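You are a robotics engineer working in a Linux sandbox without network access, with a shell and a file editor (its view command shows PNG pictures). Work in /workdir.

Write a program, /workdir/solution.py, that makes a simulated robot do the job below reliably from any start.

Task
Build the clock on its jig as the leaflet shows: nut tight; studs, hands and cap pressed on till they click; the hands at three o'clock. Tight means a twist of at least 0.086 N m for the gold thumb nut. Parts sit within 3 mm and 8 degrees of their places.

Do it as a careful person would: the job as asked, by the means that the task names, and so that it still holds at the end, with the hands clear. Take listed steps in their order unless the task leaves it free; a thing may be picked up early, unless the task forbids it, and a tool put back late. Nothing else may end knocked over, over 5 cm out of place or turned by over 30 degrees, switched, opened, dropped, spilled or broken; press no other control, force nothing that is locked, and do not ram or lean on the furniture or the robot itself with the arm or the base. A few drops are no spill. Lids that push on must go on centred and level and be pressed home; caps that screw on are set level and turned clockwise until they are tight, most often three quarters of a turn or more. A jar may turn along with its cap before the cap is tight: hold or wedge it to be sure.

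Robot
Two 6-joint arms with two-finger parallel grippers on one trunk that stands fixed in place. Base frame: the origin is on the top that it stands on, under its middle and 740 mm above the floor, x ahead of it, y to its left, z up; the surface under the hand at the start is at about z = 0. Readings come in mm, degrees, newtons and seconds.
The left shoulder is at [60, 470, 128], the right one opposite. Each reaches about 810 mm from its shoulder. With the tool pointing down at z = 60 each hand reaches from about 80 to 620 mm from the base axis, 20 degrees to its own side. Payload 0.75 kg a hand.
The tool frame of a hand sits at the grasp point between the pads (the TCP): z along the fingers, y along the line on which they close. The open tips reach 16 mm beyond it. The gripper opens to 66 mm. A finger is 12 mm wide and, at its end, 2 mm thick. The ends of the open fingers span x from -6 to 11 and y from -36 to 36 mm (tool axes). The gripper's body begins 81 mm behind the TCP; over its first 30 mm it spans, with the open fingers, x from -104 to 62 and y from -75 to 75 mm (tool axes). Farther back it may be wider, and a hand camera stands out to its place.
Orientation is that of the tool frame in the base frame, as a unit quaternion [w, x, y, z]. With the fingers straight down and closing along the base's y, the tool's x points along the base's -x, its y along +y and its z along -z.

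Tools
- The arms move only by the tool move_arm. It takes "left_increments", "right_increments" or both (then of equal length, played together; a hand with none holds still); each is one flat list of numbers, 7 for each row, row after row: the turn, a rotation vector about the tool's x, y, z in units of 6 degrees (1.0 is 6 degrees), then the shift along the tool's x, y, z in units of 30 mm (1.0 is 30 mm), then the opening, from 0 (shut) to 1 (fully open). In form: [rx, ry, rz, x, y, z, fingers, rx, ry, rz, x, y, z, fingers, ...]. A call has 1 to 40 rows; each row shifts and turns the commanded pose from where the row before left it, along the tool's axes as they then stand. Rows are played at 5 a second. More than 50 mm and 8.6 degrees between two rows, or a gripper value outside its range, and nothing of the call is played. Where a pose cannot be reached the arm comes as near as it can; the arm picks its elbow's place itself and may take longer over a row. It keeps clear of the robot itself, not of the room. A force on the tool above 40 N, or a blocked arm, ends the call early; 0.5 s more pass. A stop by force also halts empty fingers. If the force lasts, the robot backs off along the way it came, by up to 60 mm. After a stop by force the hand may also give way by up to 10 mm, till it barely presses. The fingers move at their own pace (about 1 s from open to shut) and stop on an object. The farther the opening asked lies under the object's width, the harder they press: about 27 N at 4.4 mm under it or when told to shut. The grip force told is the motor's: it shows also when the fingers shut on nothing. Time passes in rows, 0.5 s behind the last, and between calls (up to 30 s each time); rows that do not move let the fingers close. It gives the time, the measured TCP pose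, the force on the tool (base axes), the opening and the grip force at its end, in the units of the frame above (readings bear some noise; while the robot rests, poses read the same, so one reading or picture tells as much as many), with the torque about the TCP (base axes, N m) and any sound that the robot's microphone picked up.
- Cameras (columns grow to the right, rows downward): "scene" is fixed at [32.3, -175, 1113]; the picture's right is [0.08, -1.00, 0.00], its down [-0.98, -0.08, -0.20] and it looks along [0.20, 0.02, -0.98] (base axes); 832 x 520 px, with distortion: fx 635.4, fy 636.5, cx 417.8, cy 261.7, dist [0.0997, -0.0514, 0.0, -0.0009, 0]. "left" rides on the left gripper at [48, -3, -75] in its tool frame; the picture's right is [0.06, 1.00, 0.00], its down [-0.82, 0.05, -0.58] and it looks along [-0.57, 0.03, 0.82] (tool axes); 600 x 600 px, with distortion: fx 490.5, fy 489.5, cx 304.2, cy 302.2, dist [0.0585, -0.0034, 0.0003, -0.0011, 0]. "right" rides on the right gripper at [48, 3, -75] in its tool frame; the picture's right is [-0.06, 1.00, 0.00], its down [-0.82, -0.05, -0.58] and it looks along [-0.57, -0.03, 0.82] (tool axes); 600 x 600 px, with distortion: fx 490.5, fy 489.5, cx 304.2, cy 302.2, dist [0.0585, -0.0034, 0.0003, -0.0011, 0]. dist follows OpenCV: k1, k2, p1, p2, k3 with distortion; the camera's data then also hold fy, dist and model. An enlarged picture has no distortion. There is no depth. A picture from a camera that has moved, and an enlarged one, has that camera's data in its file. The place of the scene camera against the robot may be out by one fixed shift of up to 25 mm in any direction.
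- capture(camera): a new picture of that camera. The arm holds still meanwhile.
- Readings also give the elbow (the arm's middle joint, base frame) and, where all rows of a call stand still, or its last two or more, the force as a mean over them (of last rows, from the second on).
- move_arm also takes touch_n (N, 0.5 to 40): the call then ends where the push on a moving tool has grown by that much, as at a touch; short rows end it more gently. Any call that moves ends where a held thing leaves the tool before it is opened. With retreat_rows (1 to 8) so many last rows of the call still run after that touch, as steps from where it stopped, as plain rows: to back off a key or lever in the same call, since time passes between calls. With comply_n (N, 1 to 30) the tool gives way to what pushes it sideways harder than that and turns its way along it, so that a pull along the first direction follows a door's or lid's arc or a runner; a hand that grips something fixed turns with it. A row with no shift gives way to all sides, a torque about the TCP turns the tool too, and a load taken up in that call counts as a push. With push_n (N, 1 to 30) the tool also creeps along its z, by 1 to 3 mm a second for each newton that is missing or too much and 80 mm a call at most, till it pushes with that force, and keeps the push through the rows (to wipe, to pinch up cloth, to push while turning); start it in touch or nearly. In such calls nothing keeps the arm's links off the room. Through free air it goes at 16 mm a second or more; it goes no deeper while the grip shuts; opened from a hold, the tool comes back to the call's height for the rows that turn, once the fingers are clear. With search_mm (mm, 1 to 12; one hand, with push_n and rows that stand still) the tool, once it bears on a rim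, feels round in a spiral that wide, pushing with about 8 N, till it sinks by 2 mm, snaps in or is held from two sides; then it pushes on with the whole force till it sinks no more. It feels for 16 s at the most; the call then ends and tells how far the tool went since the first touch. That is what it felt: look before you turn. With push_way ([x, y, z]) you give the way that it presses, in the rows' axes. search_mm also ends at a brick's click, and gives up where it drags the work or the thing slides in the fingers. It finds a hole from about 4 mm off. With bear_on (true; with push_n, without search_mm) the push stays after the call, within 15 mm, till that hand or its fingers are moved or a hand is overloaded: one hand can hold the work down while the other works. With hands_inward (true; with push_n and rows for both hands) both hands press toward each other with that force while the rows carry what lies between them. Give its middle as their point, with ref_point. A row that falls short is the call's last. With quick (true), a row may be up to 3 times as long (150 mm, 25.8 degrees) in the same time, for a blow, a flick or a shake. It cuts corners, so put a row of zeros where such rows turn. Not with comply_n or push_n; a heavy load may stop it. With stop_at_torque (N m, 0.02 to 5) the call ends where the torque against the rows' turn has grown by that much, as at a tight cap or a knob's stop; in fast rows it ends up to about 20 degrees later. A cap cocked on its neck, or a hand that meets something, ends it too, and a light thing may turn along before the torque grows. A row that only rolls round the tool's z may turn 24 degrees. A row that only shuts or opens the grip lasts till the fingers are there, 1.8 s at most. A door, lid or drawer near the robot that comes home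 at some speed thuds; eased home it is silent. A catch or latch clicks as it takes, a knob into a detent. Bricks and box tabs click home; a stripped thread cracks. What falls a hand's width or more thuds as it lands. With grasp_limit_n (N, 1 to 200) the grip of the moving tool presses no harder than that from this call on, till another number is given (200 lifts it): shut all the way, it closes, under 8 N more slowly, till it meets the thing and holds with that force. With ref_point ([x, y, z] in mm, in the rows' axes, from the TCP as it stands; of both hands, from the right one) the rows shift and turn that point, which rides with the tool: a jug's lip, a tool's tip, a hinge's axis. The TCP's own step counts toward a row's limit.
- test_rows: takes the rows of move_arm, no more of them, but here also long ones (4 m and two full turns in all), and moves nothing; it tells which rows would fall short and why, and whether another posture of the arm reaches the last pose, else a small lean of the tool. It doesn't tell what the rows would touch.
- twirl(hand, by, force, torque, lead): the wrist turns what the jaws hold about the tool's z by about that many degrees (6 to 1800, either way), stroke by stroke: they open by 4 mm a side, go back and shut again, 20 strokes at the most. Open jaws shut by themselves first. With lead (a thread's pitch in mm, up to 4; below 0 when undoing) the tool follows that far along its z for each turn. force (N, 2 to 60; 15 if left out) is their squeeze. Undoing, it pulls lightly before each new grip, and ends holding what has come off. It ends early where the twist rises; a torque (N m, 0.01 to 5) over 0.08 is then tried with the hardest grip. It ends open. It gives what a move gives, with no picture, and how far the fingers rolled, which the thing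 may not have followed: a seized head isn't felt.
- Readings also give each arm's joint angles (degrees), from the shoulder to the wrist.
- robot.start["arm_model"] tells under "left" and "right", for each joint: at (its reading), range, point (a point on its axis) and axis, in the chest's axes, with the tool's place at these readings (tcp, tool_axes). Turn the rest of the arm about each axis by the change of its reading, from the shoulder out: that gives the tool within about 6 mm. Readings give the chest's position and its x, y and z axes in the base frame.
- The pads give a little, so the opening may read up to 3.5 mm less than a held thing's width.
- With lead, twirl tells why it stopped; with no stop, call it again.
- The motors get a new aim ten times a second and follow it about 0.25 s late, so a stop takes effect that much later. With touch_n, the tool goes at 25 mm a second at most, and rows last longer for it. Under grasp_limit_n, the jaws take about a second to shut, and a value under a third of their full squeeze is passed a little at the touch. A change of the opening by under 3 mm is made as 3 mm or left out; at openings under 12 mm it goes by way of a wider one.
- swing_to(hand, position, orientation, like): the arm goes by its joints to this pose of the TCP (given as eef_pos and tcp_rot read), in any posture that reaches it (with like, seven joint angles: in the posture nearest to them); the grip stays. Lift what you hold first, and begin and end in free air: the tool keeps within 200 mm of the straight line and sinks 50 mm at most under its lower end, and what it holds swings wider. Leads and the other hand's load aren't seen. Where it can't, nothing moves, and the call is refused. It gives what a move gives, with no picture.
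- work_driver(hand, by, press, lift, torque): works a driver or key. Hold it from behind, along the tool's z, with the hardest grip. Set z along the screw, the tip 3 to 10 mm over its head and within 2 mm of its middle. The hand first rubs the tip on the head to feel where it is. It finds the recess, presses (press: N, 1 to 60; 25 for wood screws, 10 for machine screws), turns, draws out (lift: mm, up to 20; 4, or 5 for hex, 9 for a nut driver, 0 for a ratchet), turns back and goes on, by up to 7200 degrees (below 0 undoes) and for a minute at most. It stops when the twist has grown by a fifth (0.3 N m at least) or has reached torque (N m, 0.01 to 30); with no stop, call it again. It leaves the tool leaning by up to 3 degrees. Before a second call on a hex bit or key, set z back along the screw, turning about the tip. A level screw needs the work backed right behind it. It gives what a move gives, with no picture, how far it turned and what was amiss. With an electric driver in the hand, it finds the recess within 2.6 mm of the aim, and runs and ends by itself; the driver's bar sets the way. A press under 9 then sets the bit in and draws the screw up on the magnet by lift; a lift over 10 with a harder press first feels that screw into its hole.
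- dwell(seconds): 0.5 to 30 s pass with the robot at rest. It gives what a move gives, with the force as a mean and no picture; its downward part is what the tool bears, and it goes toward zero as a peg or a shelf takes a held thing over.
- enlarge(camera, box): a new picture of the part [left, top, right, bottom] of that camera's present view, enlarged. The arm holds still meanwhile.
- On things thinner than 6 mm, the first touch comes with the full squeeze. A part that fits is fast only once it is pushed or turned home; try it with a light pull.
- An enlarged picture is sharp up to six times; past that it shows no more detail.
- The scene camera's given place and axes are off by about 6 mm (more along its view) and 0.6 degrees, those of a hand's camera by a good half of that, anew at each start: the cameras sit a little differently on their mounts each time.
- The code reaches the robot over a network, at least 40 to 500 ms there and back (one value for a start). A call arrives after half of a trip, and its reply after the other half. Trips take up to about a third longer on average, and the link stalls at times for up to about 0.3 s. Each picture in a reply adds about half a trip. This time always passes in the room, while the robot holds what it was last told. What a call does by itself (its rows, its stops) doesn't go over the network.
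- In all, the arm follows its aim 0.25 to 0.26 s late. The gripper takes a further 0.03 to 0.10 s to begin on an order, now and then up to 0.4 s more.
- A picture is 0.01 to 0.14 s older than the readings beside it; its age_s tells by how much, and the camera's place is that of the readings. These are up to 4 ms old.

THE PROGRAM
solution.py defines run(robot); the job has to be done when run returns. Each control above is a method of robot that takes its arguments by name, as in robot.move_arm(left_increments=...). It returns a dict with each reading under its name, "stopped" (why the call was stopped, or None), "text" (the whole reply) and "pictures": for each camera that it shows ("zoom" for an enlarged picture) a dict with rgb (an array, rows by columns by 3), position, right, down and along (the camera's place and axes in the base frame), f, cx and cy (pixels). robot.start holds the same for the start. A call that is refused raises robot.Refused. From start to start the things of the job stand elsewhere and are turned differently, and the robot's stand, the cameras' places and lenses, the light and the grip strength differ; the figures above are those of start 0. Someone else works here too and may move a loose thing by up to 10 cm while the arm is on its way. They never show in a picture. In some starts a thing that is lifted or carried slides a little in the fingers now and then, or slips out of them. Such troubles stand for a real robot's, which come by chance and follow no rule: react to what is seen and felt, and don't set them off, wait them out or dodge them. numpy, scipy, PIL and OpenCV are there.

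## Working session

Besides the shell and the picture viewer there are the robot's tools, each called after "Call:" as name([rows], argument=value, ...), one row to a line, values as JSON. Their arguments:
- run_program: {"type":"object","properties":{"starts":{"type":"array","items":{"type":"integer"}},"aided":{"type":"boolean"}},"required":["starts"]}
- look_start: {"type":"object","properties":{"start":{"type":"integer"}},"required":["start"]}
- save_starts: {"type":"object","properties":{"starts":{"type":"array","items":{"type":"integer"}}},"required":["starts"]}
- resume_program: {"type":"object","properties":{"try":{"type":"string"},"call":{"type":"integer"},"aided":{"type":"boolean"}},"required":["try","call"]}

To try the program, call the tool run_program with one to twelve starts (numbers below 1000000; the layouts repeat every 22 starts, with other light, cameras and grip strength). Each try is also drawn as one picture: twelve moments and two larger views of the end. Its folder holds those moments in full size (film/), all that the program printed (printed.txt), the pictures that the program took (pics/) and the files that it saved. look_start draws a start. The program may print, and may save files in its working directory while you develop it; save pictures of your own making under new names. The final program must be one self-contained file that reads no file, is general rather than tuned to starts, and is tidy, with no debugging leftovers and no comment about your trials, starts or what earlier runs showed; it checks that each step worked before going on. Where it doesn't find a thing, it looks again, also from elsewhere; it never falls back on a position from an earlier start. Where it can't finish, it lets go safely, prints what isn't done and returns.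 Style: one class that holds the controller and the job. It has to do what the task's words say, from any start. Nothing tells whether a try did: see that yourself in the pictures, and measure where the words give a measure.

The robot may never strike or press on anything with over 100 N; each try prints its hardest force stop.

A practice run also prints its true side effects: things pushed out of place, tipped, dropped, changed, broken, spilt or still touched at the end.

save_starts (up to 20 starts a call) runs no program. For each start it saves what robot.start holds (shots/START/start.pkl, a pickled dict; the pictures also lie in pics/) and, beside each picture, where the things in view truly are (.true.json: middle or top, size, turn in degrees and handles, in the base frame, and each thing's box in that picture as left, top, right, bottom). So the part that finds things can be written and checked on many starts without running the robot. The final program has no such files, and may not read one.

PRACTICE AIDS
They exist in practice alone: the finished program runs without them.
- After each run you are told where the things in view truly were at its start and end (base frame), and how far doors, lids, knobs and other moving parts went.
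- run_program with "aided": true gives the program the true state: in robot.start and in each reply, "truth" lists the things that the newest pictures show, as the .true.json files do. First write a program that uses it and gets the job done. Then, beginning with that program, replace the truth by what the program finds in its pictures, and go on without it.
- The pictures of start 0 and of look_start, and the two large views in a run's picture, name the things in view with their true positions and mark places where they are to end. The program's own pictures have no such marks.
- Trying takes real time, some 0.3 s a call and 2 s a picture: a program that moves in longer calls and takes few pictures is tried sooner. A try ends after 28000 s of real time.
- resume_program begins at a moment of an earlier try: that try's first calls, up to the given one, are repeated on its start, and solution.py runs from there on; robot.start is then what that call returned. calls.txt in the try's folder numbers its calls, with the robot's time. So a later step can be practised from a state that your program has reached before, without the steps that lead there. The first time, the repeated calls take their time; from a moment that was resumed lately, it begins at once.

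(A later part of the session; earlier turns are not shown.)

View /workdir/runs/057_start190/film.png

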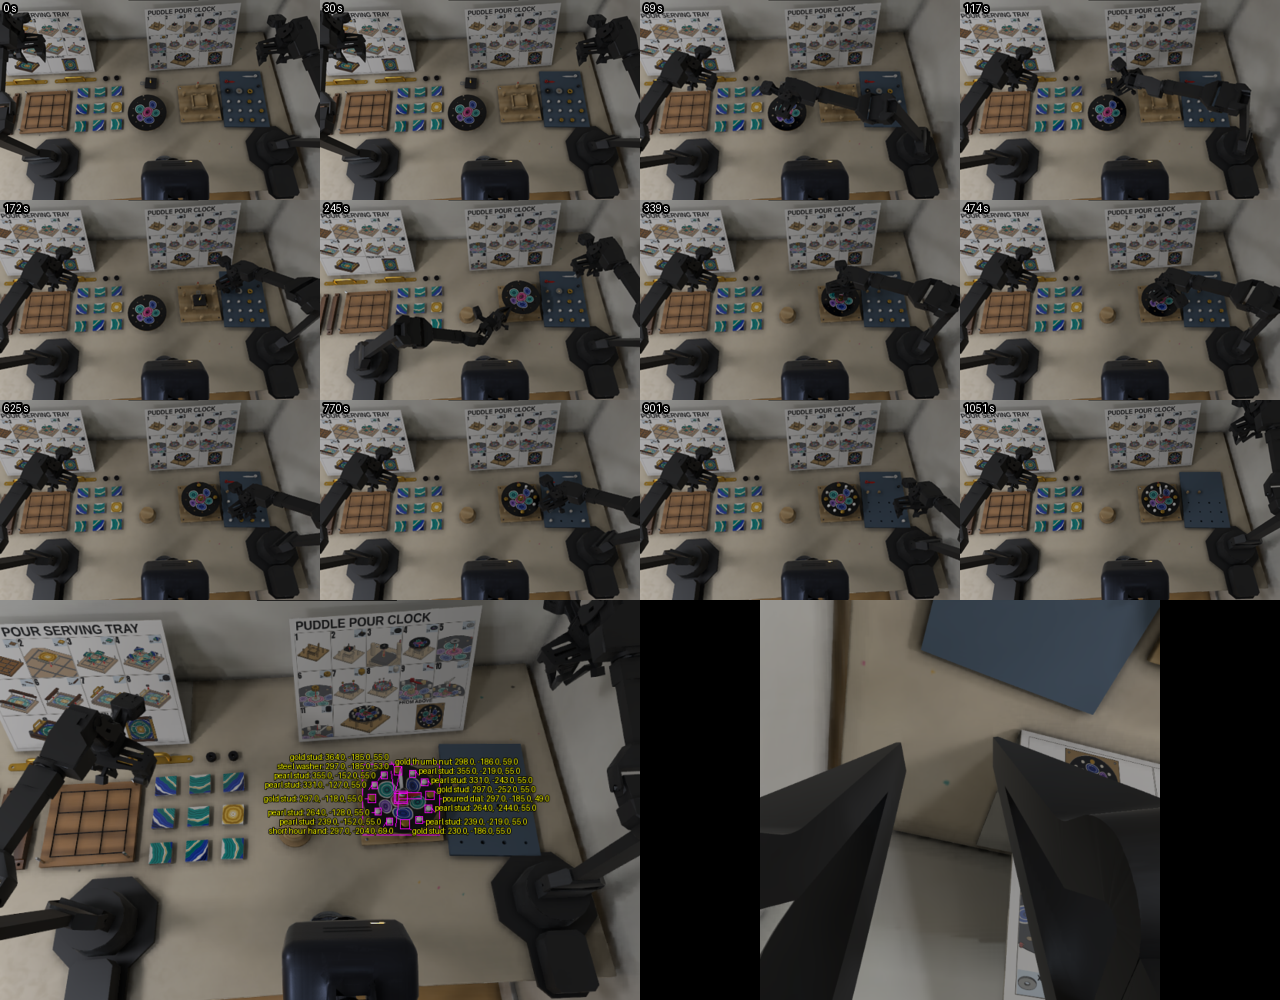

